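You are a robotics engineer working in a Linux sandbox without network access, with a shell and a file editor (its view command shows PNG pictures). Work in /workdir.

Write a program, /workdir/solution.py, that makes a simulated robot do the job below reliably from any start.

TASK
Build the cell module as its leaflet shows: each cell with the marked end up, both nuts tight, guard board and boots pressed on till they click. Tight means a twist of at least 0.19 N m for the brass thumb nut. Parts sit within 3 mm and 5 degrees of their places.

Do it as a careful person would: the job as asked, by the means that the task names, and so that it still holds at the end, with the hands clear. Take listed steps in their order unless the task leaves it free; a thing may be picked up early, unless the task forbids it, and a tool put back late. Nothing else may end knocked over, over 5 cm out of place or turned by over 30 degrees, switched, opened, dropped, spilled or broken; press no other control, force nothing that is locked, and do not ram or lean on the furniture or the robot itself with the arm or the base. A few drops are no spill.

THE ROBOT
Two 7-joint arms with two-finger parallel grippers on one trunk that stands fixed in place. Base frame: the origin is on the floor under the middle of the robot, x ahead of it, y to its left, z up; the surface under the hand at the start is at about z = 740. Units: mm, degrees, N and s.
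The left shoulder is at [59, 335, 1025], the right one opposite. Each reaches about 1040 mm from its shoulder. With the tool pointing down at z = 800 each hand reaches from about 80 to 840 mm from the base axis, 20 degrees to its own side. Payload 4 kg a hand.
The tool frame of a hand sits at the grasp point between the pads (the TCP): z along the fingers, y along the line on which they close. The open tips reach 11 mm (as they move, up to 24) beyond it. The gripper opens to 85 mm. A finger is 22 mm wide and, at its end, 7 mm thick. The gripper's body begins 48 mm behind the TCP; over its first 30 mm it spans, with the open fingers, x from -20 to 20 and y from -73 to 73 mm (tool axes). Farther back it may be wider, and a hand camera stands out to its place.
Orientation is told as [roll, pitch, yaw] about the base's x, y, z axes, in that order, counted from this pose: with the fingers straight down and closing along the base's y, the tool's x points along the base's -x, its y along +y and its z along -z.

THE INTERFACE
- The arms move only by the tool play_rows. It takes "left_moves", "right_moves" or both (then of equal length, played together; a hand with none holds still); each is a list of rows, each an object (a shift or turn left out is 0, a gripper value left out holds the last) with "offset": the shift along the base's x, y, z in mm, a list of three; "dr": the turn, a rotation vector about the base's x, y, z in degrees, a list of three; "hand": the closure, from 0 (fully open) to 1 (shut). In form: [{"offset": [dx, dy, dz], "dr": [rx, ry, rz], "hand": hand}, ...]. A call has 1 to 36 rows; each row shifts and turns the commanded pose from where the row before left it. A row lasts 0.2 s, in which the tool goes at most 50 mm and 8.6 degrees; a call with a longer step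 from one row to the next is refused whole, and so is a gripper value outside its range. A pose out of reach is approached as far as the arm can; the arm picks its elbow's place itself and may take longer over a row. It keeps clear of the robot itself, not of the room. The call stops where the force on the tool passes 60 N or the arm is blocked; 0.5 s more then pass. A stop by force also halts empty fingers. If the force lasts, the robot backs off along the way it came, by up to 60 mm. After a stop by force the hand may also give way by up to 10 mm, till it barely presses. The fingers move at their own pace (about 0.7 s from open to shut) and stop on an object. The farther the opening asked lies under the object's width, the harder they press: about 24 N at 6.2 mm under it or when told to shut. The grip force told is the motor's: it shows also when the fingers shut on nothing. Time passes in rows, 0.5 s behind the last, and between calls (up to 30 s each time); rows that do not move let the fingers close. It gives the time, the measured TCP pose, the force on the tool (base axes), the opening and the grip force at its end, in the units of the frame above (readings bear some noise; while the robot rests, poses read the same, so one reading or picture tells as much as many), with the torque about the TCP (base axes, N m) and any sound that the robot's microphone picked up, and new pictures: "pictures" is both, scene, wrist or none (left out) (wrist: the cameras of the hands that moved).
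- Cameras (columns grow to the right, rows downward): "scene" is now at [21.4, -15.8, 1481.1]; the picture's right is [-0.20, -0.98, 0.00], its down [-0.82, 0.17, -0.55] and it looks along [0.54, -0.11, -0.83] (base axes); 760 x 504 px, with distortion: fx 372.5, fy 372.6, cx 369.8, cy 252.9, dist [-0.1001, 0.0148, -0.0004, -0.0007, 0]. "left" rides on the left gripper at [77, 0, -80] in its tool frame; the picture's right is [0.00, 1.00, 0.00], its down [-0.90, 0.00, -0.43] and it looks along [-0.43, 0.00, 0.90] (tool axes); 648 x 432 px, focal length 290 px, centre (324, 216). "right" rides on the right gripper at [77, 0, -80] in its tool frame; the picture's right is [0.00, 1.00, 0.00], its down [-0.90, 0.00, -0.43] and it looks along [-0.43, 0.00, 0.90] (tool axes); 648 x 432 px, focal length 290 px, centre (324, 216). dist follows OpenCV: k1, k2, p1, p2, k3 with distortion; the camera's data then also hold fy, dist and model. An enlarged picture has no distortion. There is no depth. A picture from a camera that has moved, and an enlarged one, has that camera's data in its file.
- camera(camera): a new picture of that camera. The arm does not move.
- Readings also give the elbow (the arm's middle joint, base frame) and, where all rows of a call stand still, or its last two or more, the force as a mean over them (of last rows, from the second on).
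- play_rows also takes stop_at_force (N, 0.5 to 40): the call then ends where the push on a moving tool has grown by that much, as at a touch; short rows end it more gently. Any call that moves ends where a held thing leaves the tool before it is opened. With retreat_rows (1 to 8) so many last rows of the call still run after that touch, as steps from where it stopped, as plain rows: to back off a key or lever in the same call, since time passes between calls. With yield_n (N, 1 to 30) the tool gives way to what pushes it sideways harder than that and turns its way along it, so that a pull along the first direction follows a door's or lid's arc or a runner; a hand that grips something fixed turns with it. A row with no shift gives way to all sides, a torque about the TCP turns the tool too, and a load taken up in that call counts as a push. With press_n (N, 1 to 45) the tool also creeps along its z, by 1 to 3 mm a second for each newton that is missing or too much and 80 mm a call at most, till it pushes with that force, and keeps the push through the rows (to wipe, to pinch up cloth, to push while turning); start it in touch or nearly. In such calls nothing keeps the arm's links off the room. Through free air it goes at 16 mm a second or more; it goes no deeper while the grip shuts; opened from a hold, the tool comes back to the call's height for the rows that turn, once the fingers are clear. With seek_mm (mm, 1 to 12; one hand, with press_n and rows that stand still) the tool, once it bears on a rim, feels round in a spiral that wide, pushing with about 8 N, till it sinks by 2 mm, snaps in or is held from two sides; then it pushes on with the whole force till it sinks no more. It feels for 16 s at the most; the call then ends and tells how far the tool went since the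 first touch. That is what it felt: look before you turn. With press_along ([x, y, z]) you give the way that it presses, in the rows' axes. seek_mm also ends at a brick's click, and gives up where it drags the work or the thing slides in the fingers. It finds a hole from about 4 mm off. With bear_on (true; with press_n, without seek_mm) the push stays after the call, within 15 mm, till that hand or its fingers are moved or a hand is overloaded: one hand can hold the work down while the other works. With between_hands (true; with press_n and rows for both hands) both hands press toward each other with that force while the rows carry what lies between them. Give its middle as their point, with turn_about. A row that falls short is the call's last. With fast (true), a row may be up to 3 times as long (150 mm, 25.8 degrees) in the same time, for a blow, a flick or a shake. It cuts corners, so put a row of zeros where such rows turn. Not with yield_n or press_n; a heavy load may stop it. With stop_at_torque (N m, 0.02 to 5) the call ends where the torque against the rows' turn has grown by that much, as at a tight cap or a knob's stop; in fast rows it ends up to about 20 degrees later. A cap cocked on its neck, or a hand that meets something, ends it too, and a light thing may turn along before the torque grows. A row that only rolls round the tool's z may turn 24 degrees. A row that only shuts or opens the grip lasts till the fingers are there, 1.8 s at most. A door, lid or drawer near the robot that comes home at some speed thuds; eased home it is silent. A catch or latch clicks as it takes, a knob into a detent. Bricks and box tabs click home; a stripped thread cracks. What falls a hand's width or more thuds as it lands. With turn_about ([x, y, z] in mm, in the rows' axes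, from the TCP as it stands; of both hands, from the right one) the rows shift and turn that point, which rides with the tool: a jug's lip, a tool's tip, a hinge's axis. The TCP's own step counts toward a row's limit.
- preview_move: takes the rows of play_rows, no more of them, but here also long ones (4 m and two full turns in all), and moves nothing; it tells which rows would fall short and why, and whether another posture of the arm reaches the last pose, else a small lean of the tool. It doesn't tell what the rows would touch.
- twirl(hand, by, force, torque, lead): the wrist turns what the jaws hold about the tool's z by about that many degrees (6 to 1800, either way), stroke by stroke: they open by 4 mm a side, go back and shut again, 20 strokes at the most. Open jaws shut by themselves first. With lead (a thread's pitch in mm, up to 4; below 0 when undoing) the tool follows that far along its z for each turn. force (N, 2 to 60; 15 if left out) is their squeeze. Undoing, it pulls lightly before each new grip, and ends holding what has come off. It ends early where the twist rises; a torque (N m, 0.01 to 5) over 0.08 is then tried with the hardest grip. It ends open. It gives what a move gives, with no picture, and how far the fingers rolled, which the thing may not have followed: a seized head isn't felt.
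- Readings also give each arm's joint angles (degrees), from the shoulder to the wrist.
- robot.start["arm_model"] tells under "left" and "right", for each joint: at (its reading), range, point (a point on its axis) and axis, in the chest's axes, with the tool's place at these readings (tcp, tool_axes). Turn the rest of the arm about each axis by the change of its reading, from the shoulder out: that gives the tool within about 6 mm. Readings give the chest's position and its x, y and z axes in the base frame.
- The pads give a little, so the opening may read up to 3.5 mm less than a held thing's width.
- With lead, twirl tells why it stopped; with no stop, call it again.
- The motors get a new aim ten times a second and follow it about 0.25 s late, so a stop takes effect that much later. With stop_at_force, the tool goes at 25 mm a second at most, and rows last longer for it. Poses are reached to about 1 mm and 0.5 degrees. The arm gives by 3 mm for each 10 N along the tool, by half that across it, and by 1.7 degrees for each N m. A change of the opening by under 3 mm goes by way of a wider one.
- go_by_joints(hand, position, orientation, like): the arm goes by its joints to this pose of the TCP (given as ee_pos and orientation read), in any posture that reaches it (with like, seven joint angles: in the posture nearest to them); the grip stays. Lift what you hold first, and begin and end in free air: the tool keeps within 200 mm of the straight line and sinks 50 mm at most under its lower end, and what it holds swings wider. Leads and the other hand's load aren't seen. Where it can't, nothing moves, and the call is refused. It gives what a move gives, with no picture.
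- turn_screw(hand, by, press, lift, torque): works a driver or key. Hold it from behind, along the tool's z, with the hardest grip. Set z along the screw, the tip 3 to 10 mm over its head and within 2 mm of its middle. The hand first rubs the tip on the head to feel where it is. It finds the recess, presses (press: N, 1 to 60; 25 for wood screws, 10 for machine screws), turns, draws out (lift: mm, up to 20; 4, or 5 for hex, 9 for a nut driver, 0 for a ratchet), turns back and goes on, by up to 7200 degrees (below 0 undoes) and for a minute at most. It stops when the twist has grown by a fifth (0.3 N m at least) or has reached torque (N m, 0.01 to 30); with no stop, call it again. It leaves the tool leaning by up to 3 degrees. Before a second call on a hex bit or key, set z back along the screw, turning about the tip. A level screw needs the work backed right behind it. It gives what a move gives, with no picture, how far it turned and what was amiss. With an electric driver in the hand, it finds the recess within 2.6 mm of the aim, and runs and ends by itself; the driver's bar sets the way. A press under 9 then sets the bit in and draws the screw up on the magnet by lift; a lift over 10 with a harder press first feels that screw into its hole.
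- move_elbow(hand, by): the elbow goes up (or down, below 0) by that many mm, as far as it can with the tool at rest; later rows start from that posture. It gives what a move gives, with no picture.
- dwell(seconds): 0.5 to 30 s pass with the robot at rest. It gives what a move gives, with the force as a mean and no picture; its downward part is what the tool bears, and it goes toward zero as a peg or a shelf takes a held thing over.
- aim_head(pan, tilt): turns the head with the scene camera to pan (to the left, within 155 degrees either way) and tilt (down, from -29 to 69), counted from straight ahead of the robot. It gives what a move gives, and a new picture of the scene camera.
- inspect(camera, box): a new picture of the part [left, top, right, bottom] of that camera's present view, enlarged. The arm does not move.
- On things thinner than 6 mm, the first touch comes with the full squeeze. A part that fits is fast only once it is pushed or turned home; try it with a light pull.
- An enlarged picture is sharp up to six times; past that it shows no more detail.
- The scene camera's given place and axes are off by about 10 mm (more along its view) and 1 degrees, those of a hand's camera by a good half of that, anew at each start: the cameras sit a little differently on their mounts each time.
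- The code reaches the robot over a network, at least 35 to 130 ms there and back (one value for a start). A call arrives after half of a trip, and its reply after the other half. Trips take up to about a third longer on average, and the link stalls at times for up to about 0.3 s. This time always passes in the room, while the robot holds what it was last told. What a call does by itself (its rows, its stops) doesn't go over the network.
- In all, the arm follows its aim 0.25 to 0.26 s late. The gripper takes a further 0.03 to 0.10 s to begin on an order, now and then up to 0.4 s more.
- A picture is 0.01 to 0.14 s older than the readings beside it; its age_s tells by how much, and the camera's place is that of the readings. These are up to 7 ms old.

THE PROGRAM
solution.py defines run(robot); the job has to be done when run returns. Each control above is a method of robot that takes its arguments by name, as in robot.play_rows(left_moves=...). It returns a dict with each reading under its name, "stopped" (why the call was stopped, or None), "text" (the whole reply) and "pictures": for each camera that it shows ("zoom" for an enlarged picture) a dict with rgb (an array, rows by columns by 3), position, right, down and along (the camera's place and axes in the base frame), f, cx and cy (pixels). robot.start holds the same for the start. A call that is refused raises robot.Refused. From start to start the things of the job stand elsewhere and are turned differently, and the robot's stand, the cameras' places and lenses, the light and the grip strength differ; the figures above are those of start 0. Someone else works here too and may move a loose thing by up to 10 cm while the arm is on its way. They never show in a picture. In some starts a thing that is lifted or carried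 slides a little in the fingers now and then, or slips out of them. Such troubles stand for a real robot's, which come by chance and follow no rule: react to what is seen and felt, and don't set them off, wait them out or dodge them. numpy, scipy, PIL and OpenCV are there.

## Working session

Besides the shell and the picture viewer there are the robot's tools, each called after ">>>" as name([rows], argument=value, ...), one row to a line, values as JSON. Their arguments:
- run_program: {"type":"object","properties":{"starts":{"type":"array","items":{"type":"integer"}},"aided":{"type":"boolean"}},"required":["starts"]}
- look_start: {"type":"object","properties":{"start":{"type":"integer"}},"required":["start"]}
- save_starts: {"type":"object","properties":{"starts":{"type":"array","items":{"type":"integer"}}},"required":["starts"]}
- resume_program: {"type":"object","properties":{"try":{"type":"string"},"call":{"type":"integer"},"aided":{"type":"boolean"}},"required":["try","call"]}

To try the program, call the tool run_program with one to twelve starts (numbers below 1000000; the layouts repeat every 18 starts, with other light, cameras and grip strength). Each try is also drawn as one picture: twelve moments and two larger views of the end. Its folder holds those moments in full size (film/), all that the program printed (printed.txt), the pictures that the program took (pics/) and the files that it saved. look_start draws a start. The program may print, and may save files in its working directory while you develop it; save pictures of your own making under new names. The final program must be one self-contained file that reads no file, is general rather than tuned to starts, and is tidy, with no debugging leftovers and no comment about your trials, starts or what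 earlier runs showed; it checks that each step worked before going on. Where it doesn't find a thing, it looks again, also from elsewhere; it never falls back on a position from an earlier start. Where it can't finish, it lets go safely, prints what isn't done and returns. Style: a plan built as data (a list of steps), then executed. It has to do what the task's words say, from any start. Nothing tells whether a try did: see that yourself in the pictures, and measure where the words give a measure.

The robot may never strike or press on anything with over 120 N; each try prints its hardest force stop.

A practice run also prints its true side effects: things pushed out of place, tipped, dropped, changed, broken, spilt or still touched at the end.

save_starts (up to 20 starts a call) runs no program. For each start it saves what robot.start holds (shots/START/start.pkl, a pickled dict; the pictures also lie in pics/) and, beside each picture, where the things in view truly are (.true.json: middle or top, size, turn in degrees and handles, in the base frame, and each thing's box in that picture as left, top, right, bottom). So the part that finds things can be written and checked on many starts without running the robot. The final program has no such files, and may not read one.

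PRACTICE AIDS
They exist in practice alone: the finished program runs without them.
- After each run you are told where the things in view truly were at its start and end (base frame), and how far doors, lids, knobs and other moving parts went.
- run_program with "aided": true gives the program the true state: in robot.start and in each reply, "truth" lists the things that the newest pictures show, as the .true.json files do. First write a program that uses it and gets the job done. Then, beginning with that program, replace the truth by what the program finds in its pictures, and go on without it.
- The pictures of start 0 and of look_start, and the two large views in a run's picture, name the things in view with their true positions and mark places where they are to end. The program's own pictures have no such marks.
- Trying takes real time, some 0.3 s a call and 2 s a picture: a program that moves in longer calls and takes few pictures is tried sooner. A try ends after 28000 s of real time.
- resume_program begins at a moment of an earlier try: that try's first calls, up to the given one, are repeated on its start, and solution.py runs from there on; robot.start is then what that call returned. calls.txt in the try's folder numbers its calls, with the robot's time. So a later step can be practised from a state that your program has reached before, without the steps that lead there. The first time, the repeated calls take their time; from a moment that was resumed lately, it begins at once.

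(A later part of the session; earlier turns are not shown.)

```bash
cd /workdir; cat src/d_robot.py src/e_bench.py
```

```text
# ---------------------------------------------------------------- the robot

DOWN = np.diag([-1.0, 1, -1])
FOCAL, HALF_PICTURE, WIDE_BOX = 290, np.array([324, 216]), (122, 0, 527, 270)
WIDE_SIGHT = CAMERA_MOUNT @ pose(axes=rot(15.6 * X))
PICK_PLAY, RELEASE_PLAY = 10, 5
REST_JOINTS = [-30, 20, -10, 80, 0, 80, 110]
WRIST = Model(None, 7, [rod(82, -145, -97), rod(102, -360, -137), box(29, 40, -126, -80, None, -41.5),
                        box(41, 36, -121, -79, None, 82.5), box(38, 36, -131, -97, None, 54), box(49, 98, -175, -137, None, 56.5)])


def tip_reach(opening):
    """How far the finger tips reach beyond the TCP."""
    return np.sqrt(57.15 ** 2 - (opening / 2 - 4.8) ** 2) - 33


@lru_cache
def gripper(opening):
    """The palm and the fingers with their links, in the tool's frame."""
    pad, tip = opening / 2, tip_reach(opening)
    elbow = min(57 + 0.6 * pad, 71)
    blocks = [(22, pad, pad + 7.5, tip - 38, tip), (15, pad + 7.5, pad + 14, tip - 38, tip - 6.5),
              (28, pad, pad + 21.5, tip - 55, tip - 38), (28, pad + 21.5, (pad + 31 + elbow) / 2, tip - 70, tip - 43),
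              (39, (pad + 6) / 2, pad + 15, tip - 70, tip - 40), (39, 0, elbow, -100, min(tip - 70, -50))]
    return Model(None, 4, [box(across, outer - inner, back, front, None, 0, side * (inner + outer) / 2)
                           for across, inner, outer, back, front in blocks for side in (-1, 1)])


def line(start, offset, stride):
    """Poses from a start to an offset from it, at most a stride apart."""
    return shifted(start, np.linspace(0, 1, int(length(offset) / stride) + 2)[:, None] * offset)


class Trouble(Exception):
    """A step did not go as planned."""


class Rig:
    """The robot's controls and its newest readings."""

    def __init__(self, robot):
        self.robot, self.readings, self.sounds = robot, dict(robot.start), []
        self.head, self.camera = np.add(self.readings['chest position'], (20, 0, 455)), Camera()
        self.arms = [Arm(self, 'left', 1), Arm(self, 'right', -1)]
        self.cameras = [self.camera, *(arm.camera for arm in self.arms)]

    def call(self, control, **arguments):
        try:
            reply = getattr(self.robot, control)(**arguments)
        except self.robot.Refused as refusal:
            raise Trouble(f'{control} was refused: {refusal}') from None
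        self.readings.update(reply)
        self.sounds += re.findall('snap|click|pop', str(reply.get('heard')))
        return reply

    @property
    def latched(self):
        """Whether a catch was heard to take, and not to let go again."""
        return bool(self.sounds) and self.sounds[-1] != 'pop'

    def zoom(self, camera, box):
        return self.call('inspect', camera=camera, box=[int(side) for side in box])['pictures']['zoom']

    def overview(self, pan, tilt, boxes):
        self.call('aim_head', pan=float(pan), tilt=float(tilt))
        return [View(self.camera, self.zoom('scene', box)) for box in boxes]


class Arm:
    """One arm with its gripper and camera."""

    def __init__(self, rig, name, side):
        self.rig, self.name, self.side = rig, name, side
        self.camera = Camera()
        self.load = self.width = self.in_hand = self.origin = None
        model = rig.readings['arm_model'][name]
        joints = np.array([*model['point'][1::2], model['tcp']])
        self.shoulder = joints[0] + rig.readings['chest position']
        self.upper, self.fore, self.hand = length(np.diff(joints, axis=0))
        self.rest = pose(self.shoulder + (390, side * 170, 40), rot(side * 90 * Z) @ DOWN)

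    def read(self, reading):
        return np.array(self.rig.readings[f'{self.name}_{reading}'], float)

    @property
    def pose(self):
        return pose(self.read('ee_pos'), Rotation.from_euler('xyz', self.read('orientation'), degrees=True).as_matrix() @ DOWN)

    @property
    def opening(self):
        return float(self.read('opening'))

    @property
    def roll(self):
        """The last joint's angle; the two arms count it in mirrored ways."""
        return -self.side * self.read('joint angles')[6]

    @property
    def is_wound_up(self):
        """Whether the shoulder or the wrist has flipped over, from where a joint would soon run into its end."""
        joints = self.read('joint angles')
        return min(joints[1], joints[5]) < -8 or abs(joints[2]) > 100

    def posture(self, tool):
        """With the elbow up: the stretch of the arm, the bend and the roll of the wrist, and the slope of the upper arm."""
        along = tool[..., :3, 2]
        span = tool[..., :3, 3] - self.hand * along - self.shoulder
        stretch, ahead = length(span), unit(span)
        foot = np.clip((self.upper ** 2 + stretch ** 2 - self.fore ** 2) / (2 * stretch), 0, self.upper)[..., None]
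        elbow = ahead * foot + np.cross(ahead, unit(np.cross(Z, ahead))) * np.sqrt(self.upper ** 2 - foot ** 2)
        forearm = span - elbow
        roll = np.degrees(np.arctan2(dot(forearm, tool[..., :3, 1]), dot(forearm, tool[..., :3, 0])))
        return stretch, angle(forearm, along), roll, 90 - angle(ahead, Z) + angle(ahead, elbow)

    def strain(self, tool):
        """0 for an easy posture, 1 and more for one that is too near a joint's limit."""
        stretch, bend, roll, slope = self.posture(tool)
        return np.maximum.reduce([0 * bend, (stretch - 670) / 52, (350 - stretch) / 70, (bend - 98) / 14,
                                  (45 - bend) / 22, (np.abs(roll) - 120) / 35, (slope - 70) / 14])

    def within_reach(self, tools):
        """The poses, drawn toward the shoulder where the arm would be stretched out."""
        inward = unit((self.shoulder - tools[:, :3, 3]) * (1, 1, 0))
        return shifted(tools, inward * np.maximum(self.posture(tools)[0] - 724, 0)[:, None])

    @property
    def outline(self):
        """Points all over the hand and what it holds, in the tool's frame."""
        load = [apply(self.in_hand, self.load.model.hull)] if self.load else []
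        return np.vstack([gripper(round(self.opening)).hull, WRIST.hull, *load])

    def course(self, goal, stride=45):
        """The tool's poses from here to the goal, a row apart, rolling the way that the wrist allows."""
        start = self.pose
        lean = swing(start[:3, 2], goal[:3, 2])
        twist = rotvec((lean @ start[:3, :3]).T @ goal[:3, :3])[2]
        if gap(start, goal)[1] > 15:
            twist += 360 * np.round((self.roll - self.posture(goal)[2] - twist) / 360)
        count = int(max(gap(start, goal)[0] / stride, (length(rotvec(lean)) + abs(twist)) / 8.3)) + 1
        part = np.linspace(0, 1, count + 1)[:, None]
        return pose(start[:3, 3] + part * (goal - start)[:3, 3], rot(part * rotvec(lean)) @ start[:3, :3] @ rot(part * twist * Z))

    def play(self, poses, opening=None, **options):
        """Plays the steps between the poses and returns the reply."""
        grip = {} if opening is None else {'hand': float(np.clip(1 - opening / 85, 0, 1))}
        rows = [{'offset': (b - a)[:3, 3].tolist(), 'dr': rotvec(b[:3, :3] @ a[:3, :3].T).tolist(), **grip}
                for a, b in zip(poses, poses[1:])]
        for first in range(0, len(rows), 36):
            reply = self.rig.call('play_rows', **{f'{self.name}_moves': rows[first:first + 36]}, **options)
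            self.follow_load()
            if reply['stopped']:
                break
        return reply

    def follow_load(self):
        if self.load:
            self.load.pose = self.pose @ self.in_hand
            if self.opening < self.width - 6:
                lost, self.load = self.load, None
                self.set_fingers(self.width)
                raise Trouble(f'the {lost.kind} slipped out of the fingers')

    def follow(self, poses, opening=None):
        """Goes through free air along the poses and comes to rest at the last one."""
        for tolerance in (20, 10, 5):
            stopped = self.play([*poses, poses[-1], poses[-1]], opening)['stopped']
            distance, turn = gap(self.pose, poses[-1])
            if stopped or distance > tolerance or turn > tolerance:
                raise Trouble(f"the {self.name} arm fell short by {distance:.0f} mm ({stopped or 'out of reach'})")
            if distance < 4 and turn < 2:
                return
            poses = self.course(poses[-1])

    def move(self, goal, stride=45):
        self.follow(self.course(goal, stride))

    def unwind(self):
        """Goes high up and, if the robot finds a way, by the joints to the resting pose."""
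        self.play(line(self.pose, max((self.rest - self.pose)[2, 3], 0) * Z, 35))
        orientation = Rotation.from_matrix(self.rest[:3, :3] @ DOWN).as_euler('xyz', degrees=True)
        with suppress(Trouble):
            self.rig.call('go_by_joints', hand=self.name, position=self.rest[:3, 3].tolist(),
                          orientation=orientation.tolist(), like=REST_JOINTS)
        self.follow_load()

    def approach(self, goal, tolerance):
        """Goes slowly to a pose among other things, and gives up where it touches them twice."""
        touches = 0
        for _ in range(4):
            if gap(goal, self.pose)[0] > tolerance and touches < 2:
                touches += bool(self.play(self.course(goal, 5), stop_at_force=6)['stopped'])
        if gap(goal, self.pose)[0] > tolerance + 2:
            raise Trouble(f'the {self.name} hand has met something')

    def press(self, direction, force, seconds, **options):
        """Creeps along a direction till it pushes with a force, having given way to any push from the side."""
        push = self.read('mean force')
        eased = shifted(self.pose, 0.2 * (push - direction * (push @ direction)) * (length(np.cross(push, direction)) > 1.5))
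        return self.play([self.pose] + [eased] * int(np.clip(seconds / 0.2, 4, 36)), press_n=force, press_along=direction.tolist(), **options)

    def set_fingers(self, opening):
        self.play([self.pose] * 4, opening)

    def take(self, item, width):
        """Shuts the fingers on an item."""
        self.set_fingers(width - 9)
        if not -4.5 < self.opening - width < 3:
            self.set_fingers(width + PICK_PLAY)
            raise Trouble(f'the fingers did not get hold of the {item.kind}')
        self.load, self.width, self.origin, self.in_hand = item, width, item.pose, inverse(self.pose) @ item.pose

    def holding_at(self, place):
        """The tool's pose with which the held part is at a place."""
        return place @ inverse(self.in_hand)

    def let_go(self, way):
        """Stops pushing, opens the fingers a little and draws back."""
        self.load = None
        self.play([self.pose, shifted(self.pose, 0.2 * self.read('mean force'))])
        self.set_fingers(self.width + RELEASE_PLAY)
        self.move(shifted(self.pose, 60 * way), 15)

    def view(self, item=None):
        """An enlarged picture that frames an item, or else all that lies ahead of the fingers."""
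        mount, box = self.pose @ CAMERA_MOUNT, WIDE_BOX
        if item:
            local = apply(inverse(mount) @ item.pose, item.model.hull)
            pixels = np.clip(FOCAL * local[:, :2] / np.maximum(local[:, 2:], 1), -HALF_PICTURE, HALF_PICTURE)
            half = HALF_PICTURE * np.clip((np.ptp(pixels, axis=0) / HALF_PICTURE).max() / 2 + 0.15, 0.3, 1)
            middle = np.clip((pixels.min(axis=0) + pixels.max(axis=0)) / 2 + HALF_PICTURE, half, 2 * HALF_PICTURE - half)
            box = *(middle - half), *(middle + half)
        return View(self.camera, self.rig.zoom(self.name, box), mount, gripper(round(self.opening)).solids.moved(self.pose))

    def viewpoints(self, target, heading, slant, distance):
        """Tool poses from which the camera looks at a target; first those that are easy and nearest to the wanted direction."""
        tilts = [(a, b, 0) for a, b in itertools.product(range(-48, 49, 8), repeat=2) if np.hypot(a, b) < 50]
        axes = (rot(tilts)[:, None] @ DOWN @ rot(np.arange(0, 360, 15)[:, None] * Z)).reshape(-1, 3, 3)
        tools = pose(target - distance * axes[:, :, 2], axes) @ inverse(WIDE_SIGHT)
        strain, lean = self.strain(tools), angle(tools[:, :3, 2], -Z)
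        miss = angle(axes[:, :, 2], rot(heading * Z) @ rot(-slant * Y) @ -Z)
        order = np.argsort(3 * miss + 20 * strain + lean + np.abs(self.posture(tools)[2] - self.roll) / 20)
        return tools[order[(strain[order] < 0.8) & (lean[order] < 45)]]



# ---------------------------------------------------------------- the bench

SURVEY = [(30, 170, -50, 25), (70, 60, 0, 25), (-230, 140, 20, 20), (-150, 30, 110, 25),
          (-180, 210, 200, 25), (80, 170, 160, 8), (40, 220, 80, 30)]
SCENE_TILES = [(x, y, x + 205, y + 136) for x in (175, 360) for y in (135, 255)]
SEARCH = [(x, y, 0) for y in (0, 260, -260) for x in (-300, -80, 140)] + [(-300, 500, 0), (-300, -500, 0), (0, 450, 0)]
SPARE = np.mgrid[-330:-50:20, -340:341:20, 0:1].reshape(3, -1).T
LANDMARKS = ('mat', 'base', 'cover', 'holder', 'cell', 'plate', 'nut')
LEDGES = (3, 14, 25, 36, 60, 85, 102)
TALLEST_LOOSE = TABLE + 78


class Bench:
    """What is known to be on the table, and how the arms get about over it."""

    def __init__(self, rig):
        self.rig, self.middle = rig, None
        self.things, self.module, self.module_lost = [], [], False

    @property
    def base(self):
        return self.module[0]

    @property
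    def up(self):
        return self.base.pose[:3, 2]

    @property
    def complete(self):
        return not self.module_lost and not any(map(self.missing, KIT))

    def loose(self, *kinds):
        return [thing for thing in self.things if thing.kind in kinds and thing not in self.module]

    def strays(self, kind):
        """Loose parts that lie on the module."""
        plate, back = self.base.model.solids.halves[0], inverse(self.base.pose)
        return [item for item in self.loose(kind) if (np.abs(apply(back, item.centre)) < plate)[:2].all()]

    def missing(self, kind):
        return KIT[kind].count - sum(thing.kind == kind for thing in self.things)

    def build_in(self, item, seat):
        item.pose = self.base.pose @ seat
        self.module.append(item)

    def relief(self, but=None):
        return Relief(solids_of(self.things, but))

    def free_places(self, item, orientations, relief):
        """For each orientation, the handiest pose in which a part would rest on level ground with room all round."""
        handy = np.array([470, np.clip(item.centre[1], -220, 220), TABLE])
        spots = self.middle + SPARE
        spots = spots[np.argsort(length(spots - handy) + 3 * relief.under(spots, 70))]
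        for axes in orientations:
            places = pose(spots, axes) @ pose(-item.model.middle)
            points = apply(places, item.model.hull)
            floors = relief.under(points).min(axis=1)
            for index in np.flatnonzero(relief.under(points, 20).max(axis=1) < np.minimum(floors + 1.5, TABLE + 9))[:1]:
                yield shifted(places[index], (floors[index] - points[index, :, 2].min()) * Z)

    def travel(self, arm, goal, opening=None):
        """Takes an arm up, over everything and down to a pose, with the other arm out of the way."""
        for other in self.rig.arms:
            if other is not arm and goal is not arm.rest and not other.load and gap(other.pose, other.rest)[0] > 30:
                self.travel(other, other.rest)
        if arm.is_wound_up:
            arm.unwind()
        course = self.overhead(arm, goal)
        if arm.strain(course).max() > 1.5:
            halfway = pose((arm.pose + goal)[:3, 3] / 2, DOWN)
            arm.follow(self.overhead(arm, halfway @ pose(axes=rot(arm.posture(halfway)[2] * Z))))
            course = self.overhead(arm, goal)
        arm.follow(course, opening)
        if gap(arm.pose, goal)[0] > 4:
            arm.move(goal, 30)

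    def overhead(self, arm, goal):
        """The tool's poses straight up and then over everything to above a goal."""
        course = arm.course(goal)
        points = apply(course, arm.outline)
        lack = np.maximum(self.relief(arm.load).under(points, 30), TALLEST_LOOSE) + 12 - points[..., 2]
        course[:, 2, 3] = np.maximum(course[:, 2, 3], (course[:, 2, 3] + lack.max(axis=1)).max())
        course = arm.within_reach(course)
        return np.vstack([line(arm.pose, (course[0] - arm.pose)[:3, 3], 35), course])

    def park(self):
        for arm in self.rig.arms:
            if gap(arm.pose, arm.rest)[0] > 30:
                self.travel(arm, arm.rest)

    def tour(self, arm, sights, distance):
        """Views of targets, each from about the wanted heading and slant."""
        views, relief = [], self.relief()
        for target, heading, slant in sights:
            tools = arm.viewpoints(target, heading * arm.side, slant, distance)[:200]
            points = apply(tools, np.vstack([gripper(85).hull[::4], WRIST.hull]))
            clear = (points[..., 2] > np.maximum(relief.under(points, 15), TALLEST_LOOSE) + 12).all(axis=1)
            for tool in tools[clear][:1]:
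                self.travel(arm, tool, 85)
                views.append(arm.view())
        return views

    def spot_mat(self):
        """Roughly where the kit's mat lies."""
        for pan in (0, 25, -25):
            views = self.rig.overview(pan, 52, [(130, 90, 630, 422)])
            balance_colours(views)
            finder = Finder(views, 620 * X, np.array([400, 700]))
            blue = cv2.morphologyEx(finder.layer(2)[MODELS['mat'].key], cv2.MORPH_CLOSE, np.ones((3, 3)))
            for outline in cv2.findContours(blue, cv2.RETR_EXTERNAL, cv2.CHAIN_APPROX_SIMPLE)[0]:
                middle, sides, _ = cv2.minAreaRect(np.float32(outline * finder.GRID + finder.corner))
                if np.abs(sorted(sides) / MODELS['mat'].solids.halves[0, :2] - 2).max() < 0.4:
                    return np.append(middle, TABLE)
        raise Trouble('the kit is not in sight')

    def survey(self):
        """A finder for the whole work place, with pictures from the head and from both hands."""
        self.park()
        sight = self.middle - 70 * X - self.rig.head
        views = self.rig.overview(np.degrees(np.arctan2(sight[1], sight[0])), 90 - angle(sight, -Z), SCENE_TILES)
        for arm in self.rig.arms:
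            views += self.tour(arm, [(self.middle + (x, y * arm.side, 15), heading, slant) for x, y, heading, slant in SURVEY], 350)
        return Finder(views, self.middle - 35 * X, np.array([355, 420]))

    def first_survey(self):
        """Calibrates the cameras and finds everything."""
        self.park()
        self.middle, self.things = self.spot_mat(), []
        finder, landmarks = self.survey(), []
        views = list(finder.views)
        balance_colours(views)
        calibrate_mounts(views, self.middle)
        for kind in LANDMARKS:
            landmarks += finder.find(kind, KIT[kind].count, landmarks, ['upright'])
        for _ in range(2):
            refine([[item] for item in landmarks], views, landmarks, cameras=self.rig.cameras)
        finder.layers.clear()
        self.take_stock(finder)
        if self.module:
            for arm in self.rig.arms[::-1]:
                views += self.tour(arm, [(self.base.pose[:3, 3] + 20 * Z, heading, 35) for heading in (0, -90, 180, 90)], 240)
            for _ in range(2):
                refine([self.module] + [[item] for item in self.loose(*HOLDS)], views, self.things, cameras=self.rig.cameras)
        for item in self.loose(*HOLDS):
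            if item in self.things and item.model.round and stance_of(item.pose) != 'upright':
                self.look_round(item.centre, item)
        self.review()
        if not self.module:
            raise Trouble('the base is not in sight')

    def take_stock(self, finder, suspect=None, **options):
        """Refits what the finder's views show, forgets what is no longer there and finds what is missing."""
        views = finder.views
        if self.module and finder.shows(self.base):
            self.fit_module(views, WIDE, LOOSE)
        for item in self.loose(*HOLDS):
            if item is suspect or finder.shows(item) and is_missed(item, views, self.things):
                refine([[item]], views, self.things, FAR)
                if not is_there(item, views, self.things):
                    self.things.remove(item)
        if self.module_lost:
            for base in finder.find('base', 1, self.loose(*MODELS), doubt=0.7):
                for item in self.module[::-1]:
                    item.pose = base.pose @ inverse(self.base.pose) @ item.pose
                self.fit_module(views, FAR, LOOSE)
        for kind in filter(self.missing, KIT):
            found = finder.find(kind, self.missing(kind), self.things, **options)
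            if found and kind == 'mat':
                flat = pose((*found[0].pose[:2, 3], TABLE), swing(found[0].pose[:3, 2], Z) @ found[0].pose[:3, :3])
                found += [Item(name, flat @ place) for name, place in SURROUNDINGS.items()]
                refine([[item] for item in found[1:]], views, found, WIDE, SLIDING)
            self.things += found
        self.module = self.module or self.loose('base')

    def fit_module(self, views, reaches, slack, *added):
        """Refits the module with what is being added to it, and notes whether its edges are where they should be."""
        refine([[*self.module, *added]], views, self.things, reaches, slack)
        edges, _, samples = np.array([agreement(item, views, self.things) for item in self.module]).T
        self.module_lost = edges @ samples < 0.28 * samples.sum() - 20

    def track_module(self, arm, *added):
        """Refits the module to a picture from a hand that is over it, and returns the views."""
        views = [arm.view(self.base)]
        self.fit_module(views, NEAR, SLIDING, *added)
        if self.module_lost:
            raise Trouble('the module is no longer where it was')
        return views

    def look_round(self, place, suspect=None):
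        """Takes stock of a place from close by, on the table and on what stands there."""
        target, views = np.append(place[:2], TABLE + 25), []
        for arm in self.rig.arms:
            if arm.side * target[1] > -120:
                views += self.tour(arm, [(target, heading, 30) for heading in (0, -72, -144, 144, 72)], 300)
        self.take_stock(Finder(views, target, 160), suspect, heights=LEDGES, doubt=0.25)

    def review(self, suspect=None):
        """Looks at a doubtful part, farther and farther round for as long as something is missing, and at each find."""
        places = [thing.centre for thing in (suspect, *self.module[:1]) if thing] + [None, *(self.middle + SEARCH)]
        while places and (suspect or not self.complete):
            place, known = places.pop(0), list(self.things)
            if place is None:
                self.take_stock(self.survey())
            else:
                self.look_round(place, suspect)
            suspect = None
            for item in self.loose(*HOLDS):
                if item not in known and item in self.things and (place is None or length((item.centre - place)[:2]) > 90):
                    self.look_round(item.centre, item)
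```

```bash
cd /workdir; cat src/f_grips.py
```

```text
# ---------------------------------------------------------------- grips

Hold = namedtuple('Hold', 'height turn width bites cost', defaults=[0])
ACROSS, ALONG, ENDWISE = 0 * Z, 90 * Z, 90 * X
BOOT_HOLDS = [Hold(10, ACROSS, 18, (5, 2, -1)), Hold(10, ENDWISE, 20, (7, 4), 20)]
HOLDS = {
    'sensor': [Hold(35, ACROSS, 12, (4, 2, 0, -1, -2)), Hold(9, ACROSS, 7, (4, 2, 0), 20), Hold(23, ENDWISE, 46, (4, 2), 20)],
    'cell': [*(Hold(height, ACROSS, 21, (6, 3, 0, -3)) for height in (55, 15)), Hold(35, ENDWISE, 70, (6, 2, -2), 20)],
    'sleeve': [*(Hold(height, ACROSS, 16, (5, 2, 0, -2)) for height in (39, 11)), Hold(25, ENDWISE, 50, (5, 2), 20)],
    'holder': [Hold(6, ACROSS, 72, (4, 2.5)), Hold(20, ALONG, 34, (7, 5, 4, 3), 25), Hold(6, ENDWISE, 12, (-22,), 25)],
    'plate': [Hold(1, ACROSS, 56, (4, 2.5, 1)), Hold(1, ALONG, 48, (4, 2.5, 1), 3)],
    'cover': [Hold(22, ACROSS, 54, (7, 4)), Hold(31, ALONG, 30, (4, 2.5, 1.5, 0.5), 25), Hold(17.5, ENDWISE, 17, (-15,), 25)],
    'nut': [Hold(9, ACROSS, 25, (6, 3, 0)), Hold(7, ENDWISE, 14, (8, 4), 20)],
    'board': [Hold(14, ACROSS, 30, (3,)), Hold(14, ALONG, 44, (3, 1), 15), Hold(9, ALONG, 56, (5, 2), 30),
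              Hold(9, ACROSS, 34, (5, 2), 30)],
    'red boot': BOOT_HOLDS,
    'black boot': BOOT_HOLDS,
}
FIRM_DEPTH, HOVER = 6, 55
EASY, DETOUR, BLIND, HANDOVER = 60, 25, 25, 160
MEETING, STROKE = (540, 0, 1020), 36
ROOMS = ((1, -0.7, 30), (2, 1, 12), (4, 2, 4), (7, 2, 0))
Grip = namedtuple('Grip', 'tool width depth cost')
Move = namedtuple('Move', 'cost arm item grip pick place goal', defaults=[None] * 6)


@lru_cache
def grips(kind):
    """The ways to hold a part, best first: the tool's pose in its frame, leaning about the line on which the fingers close."""
    model, found = MODELS[kind], []
    across, back = np.mgrid[-11:11.1:0.5, 0:24:0.5].reshape(2, -1)
    for hold, lean in itertools.product(HOLDS[kind], sorted(range(-180, 180, 6), key=abs)):
        hand, tip = Solids.union([gripper(hold.width + 2).solids, WRIST.solids]), tip_reach(hold.width)
        pad = np.column_stack([across, np.full_like(back, hold.width / 2 - 0.02), tip - back])
        for rank, bite in enumerate(() if lean and model.round and hold.turn is ENDWISE else hold.bites):
            tool = pose(hold.height * Z, rot(hold.turn) @ rot(lean * Y) @ DOWN) @ pose((bite - tip) * Z)
            depth = np.minimum(11 - np.abs(across), back)[model.solids.distance(apply(tool, pad)) < 0].max(initial=0)
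            if depth > 1 and hand.distance(apply(inverse(tool), np.vstack([model.hull, model.skin]))).min() > 0:
                found.append(Grip(tool, hold.width, depth, hold.cost + 3 * rank + 3 * max(FIRM_DEPTH - depth, 0) ** 2))
    return sorted(found, key=cost_of)


def cost_of(option):
    return option.cost


def symmetries(kind):
    """The turns that leave a part as it was."""
    model = MODELS[kind]
    spins = pose(axes=rot(np.arange(0, 360, 10 if model.round else 180)[:, None] * Z))
    return np.vstack([spins, spins @ model.flip]) if kind in EITHER_WAY_UP else spins


def standing(kind, like):
    """The orientations in which a part can be stood on the table, with the same end up as in a pose."""
    yaws = [] if kind == 'sensor' else level(180 if MODELS[kind].round else 30)
    return [yaw @ rot(180 * X * (like[2, 2] < -0.5)) for yaw in yaws]


def lying(kind):
    return tipped(60, 90 * X) if MODELS[kind].round else []


def way_out(tool):
    """The direction nearest to straight up that runs along the pads."""
    across = tool[:3, 1]
    return unit(Z - across * across[2])


def awkwardness(arm, tools):
    """The cost of tool poses by the arm's posture and the tool's lean; infinite where they cannot be."""
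    strain, lean = arm.strain(tools), angle(tools[:, :3, 2], -Z)
    crossing, slant = np.maximum(-arm.side * tools[:, 1, 3], 0), np.abs(tools[:, 2, 1])
    cost = 25 * strain ** 2 + lean / 4 + (crossing / 80) ** 2 + 10 * slant
    return np.where((strain < 1) & (lean < 62) & (slant < 0.65) & (crossing < 280), cost, np.inf)


def tightness(tool, width, play, relief):
    """The cost of the lack of room and of sight for a hand whose fingers open by a play; infinite where it has no room."""
    opened = gripper(width + play)
    points = apply(tool, np.vstack([gripper(width).hull, opened.hull, opened.skin, WRIST.hull, WRIST.skin[::2]]))
    if abs(tool[2, 1]) > 0.1:
        points = np.vstack([points + way_out(tool) * lift for lift in (0, 20, 45)])
    cost = np.inf
    for margin, headroom, penalty in ROOMS:
        if relief.headroom(points, margin) < headroom:
            break
        cost = penalty
    tip, eye = apply(tool, tip_reach(width) * Z), (tool @ CAMERA_MOUNT)[:3, 3] + HOVER * way_out(tool)
    return cost + BLIND * (relief.headroom(np.linspace(tip, eye, 40)[10:]) < 0)


class Planner:
    """Chooses the part, the arm and the grip, and shuns the tool poses that were tried already."""

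    def __init__(self, bench):
        self.bench, self.tried = bench, []

    def best_pose(self, tools, costs, width, play, relief, limit):
        """The least cost among some tool poses if it is under a limit, and which pose has it."""
        for tried in self.tried:
            costs = costs + 30 * (np.abs(tools - tried) < [0.4, 0.4, 0.4, 15]).all(axis=(1, 2))
        best = np.inf, costs.argmin()
        for index in np.argsort(costs):
            if costs[index] >= min(limit, best[0]):
                break
            best = min(best, (costs[index] + tightness(tools[index], width, play, relief), index), key=lambda pair: pair[0])
        return best

    def direct(self, item, goal, relief, straight=False, arms=None):
        """The easiest way to take an item to a goal in one grip; straight asks for the tool along the item's axis."""
        best, alike = Move(np.inf), symmetries(item.kind)
        for grip, arm in itertools.product(grips(item.kind), arms or self.bench.rig.arms):
            if grip.cost >= best.cost or straight and grip.tool[2, 2] > -0.999:
                continue
            turns, spare = alike @ grip.tool, best.cost - grip.cost
            picks, places = awkwardness(arm, item.pose @ turns), awkwardness(arm, goal @ turns)
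            if picks.min() + places.min() >= spare:
                continue
            picking, pick = self.best_pose(item.pose @ turns, picks, grip.width, PICK_PLAY, relief, spare - places.min())
            if picking < spare:
                placing, place = self.best_pose(goal @ turns, places, grip.width, RELEASE_PLAY, relief, spare - picking)
                best = min(best, Move(grip.cost + picking + placing, arm, item, grip, turns[pick], turns[place], goal), key=cost_of)
        return best

    def in_place(self, item, arms, straight=False):
        """The easiest way to grip an item that is to stay where it is."""
        move = self.direct(item, item.pose, self.bench.relief(item), straight, arms)
        if move.arm is None:
            raise Trouble(f'there is no way to reach the {item.kind}')
        return move._replace(place=move.pick)

    def detours(self, item, relief, orientations, goal, straight):
        """Moves to free places, at the cost of going on from there to the goal or to another free place."""
        for place, drop in itertools.product(self.bench.free_places(item, orientations, relief), (0, 6)):
            move = self.direct(item, shifted(place, drop * Z), relief)
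            if move.arm:
                moved = Item(item.kind, place)
                costs = [self.direct(moved, goal, relief, straight).cost]
                if stance_of(place) == 'lying':
                    ends = self.bench.free_places(item, standing(item.kind, goal), relief)
                    costs += [self.direct(moved, end, relief).cost + EASY for end in ends]
                yield move._replace(cost=move.cost + DETOUR + 7 * drop + min(costs), goal=place)

    def meeting(self, giver, item, in_hand, width):
        """The easiest pose in which to offer a held item with its top to the other hand, and how that takes it."""
        taker, best = next(arm for arm in self.bench.rig.arms if arm is not giver), Move(np.inf)
        offers = pose(MEETING, rot(90 * giver.side * X) @ level(15, 360)) @ pose(-item.model.middle)
        giving, holder = giver.strain(offers @ inverse(in_hand)), gripper(width).solids.moved(inverse(in_hand))
        for grip, turn in itertools.product(grips(item.kind), symmetries(item.kind)):
            tool = turn @ grip.tool
            if tool[2, 2] < -0.999 and grip.cost < best.cost:
                strain = np.maximum(giving, taker.strain(offers @ tool))
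                room = holder.distance(apply(line(tool, 40 * Z, 10), gripper(grip.width).hull)).min()
                if strain.min() < 0.8 and room > 1:
                    cost = grip.cost + 25 * strain.min() + 40 / room
                    best = min(best, Move(cost, taker, item, grip, tool, tool, offers[strain.argmin()]), key=cost_of)
        return best

    def handovers(self, item, relief):
        """Ways to pick up an item so that the other hand can take it by its top."""
        for arm in self.bench.rig.arms:
            move = self.direct(item, item.pose, relief, arms=[arm])
            if move.arm:
                onward = self.meeting(arm, item, inverse(move.pick), move.grip.width)
                yield move._replace(cost=move.cost + HANDOVER + onward.cost, place=move.pick, goal=None)

    def route(self, items, goal, straight):
        """The first move of the easiest way to get one of the items to a goal; one without a goal begins a handover."""
        reliefs = {item: self.bench.relief(item) for item in items}
        moves = [Move(np.inf)] + [self.direct(item, goal, reliefs[item], straight) for item in items]
        if min(map(cost_of, moves)) > EASY:
            for item in items:
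                moves += self.detours(item, reliefs[item], standing(item.kind, goal), goal, straight)
        if min(map(cost_of, moves)) > HANDOVER:
            for item in items:
                moves += self.detours(item, reliefs[item], lying(item.kind), goal, straight)
                if item.kind not in IN_TRAY + EITHER_WAY_UP and item.pose[2, 2] < 0.7:
                    moves += self.handovers(item, reliefs[item])
        return min(moves, key=cost_of)

    def resting_place(self, arm):
        """Where the held part is easiest to set down; by preference where it came from."""
        item, relief, alike = arm.load, self.bench.relief(arm.load), symmetries(arm.load.kind)
        places = [arm.origin, *self.bench.free_places(item, standing(item.kind, arm.origin) + lying(item.kind), relief)]
        places = (np.array(places)[:, None] @ alike).reshape(-1, 4, 4)
        tools = arm.holding_at(places)
        costs = awkwardness(arm, tools) + EASY * (np.arange(len(places)) >= len(alike))
        index = self.best_pose(shifted(tools, 3 * Z), costs, arm.width, RELEASE_PLAY, relief, np.inf)[1]
        self.tried.append(tools[index])
        return places[index]

    def drag(self, item):
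        """How to draw an item with a finger tip to where it has more room: the arm, its tool's pose and the stroke."""
        others, relief = solids_of(self.bench.things, item), self.bench.relief(item)
        skin, strokes = apply(item.pose, item.model.skin), STROKE * ring(1, 0.5)
        crowding = sum(np.clip(relief.under(skin + part * strokes[:, None], margin) - skin[:, 2].min(), 0, 25).mean(axis=1)
                       for part, margin in ((0.2, 1), (0.5, 4), (1, 15)))
        tops = skin[(item.model.normals @ item.pose[2, :3] > 0.6) & ~item.solids.hides(skin, 5000 * Z + item.centre)]
        tops = np.random.default_rng(len(self.tried)).permutation(tops)[:16]
        axes = np.array([tilt @ DOWN @ yaw for tilt in (np.eye(3), *rot(25 * ring(1, 1))) for yaw in level(30, 360)])
        tools = (pose(tops[:, None] + 3 * Z, axes) @ pose(-tip_reach(0) * Z)).reshape(-1, 4, 4)
        aside = np.repeat(length((tops - item.centre)[:, :2]), len(axes))
        for stroke in strokes[np.argsort(crowding + 8 * unit(strokes) @ item.pose[:3, 2])][:6]:
            swept = Relief(Solids.union(others.moved(pose(-part * stroke)) for part in (0, 0.3, 0.6, 1)))
            found = {arm: self.best_pose(tools, awkwardness(arm, tools) + aside, 0, 0, swept, 120) for arm in self.bench.rig.arms}
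            arm = min(found, key=found.get)
            if found[arm][0] < np.inf:
                self.tried.append(tools[found[arm][1]])
                return arm, self.tried[-1], stroke
        raise Trouble(f'there is no way to reach the {item.kind}')
```

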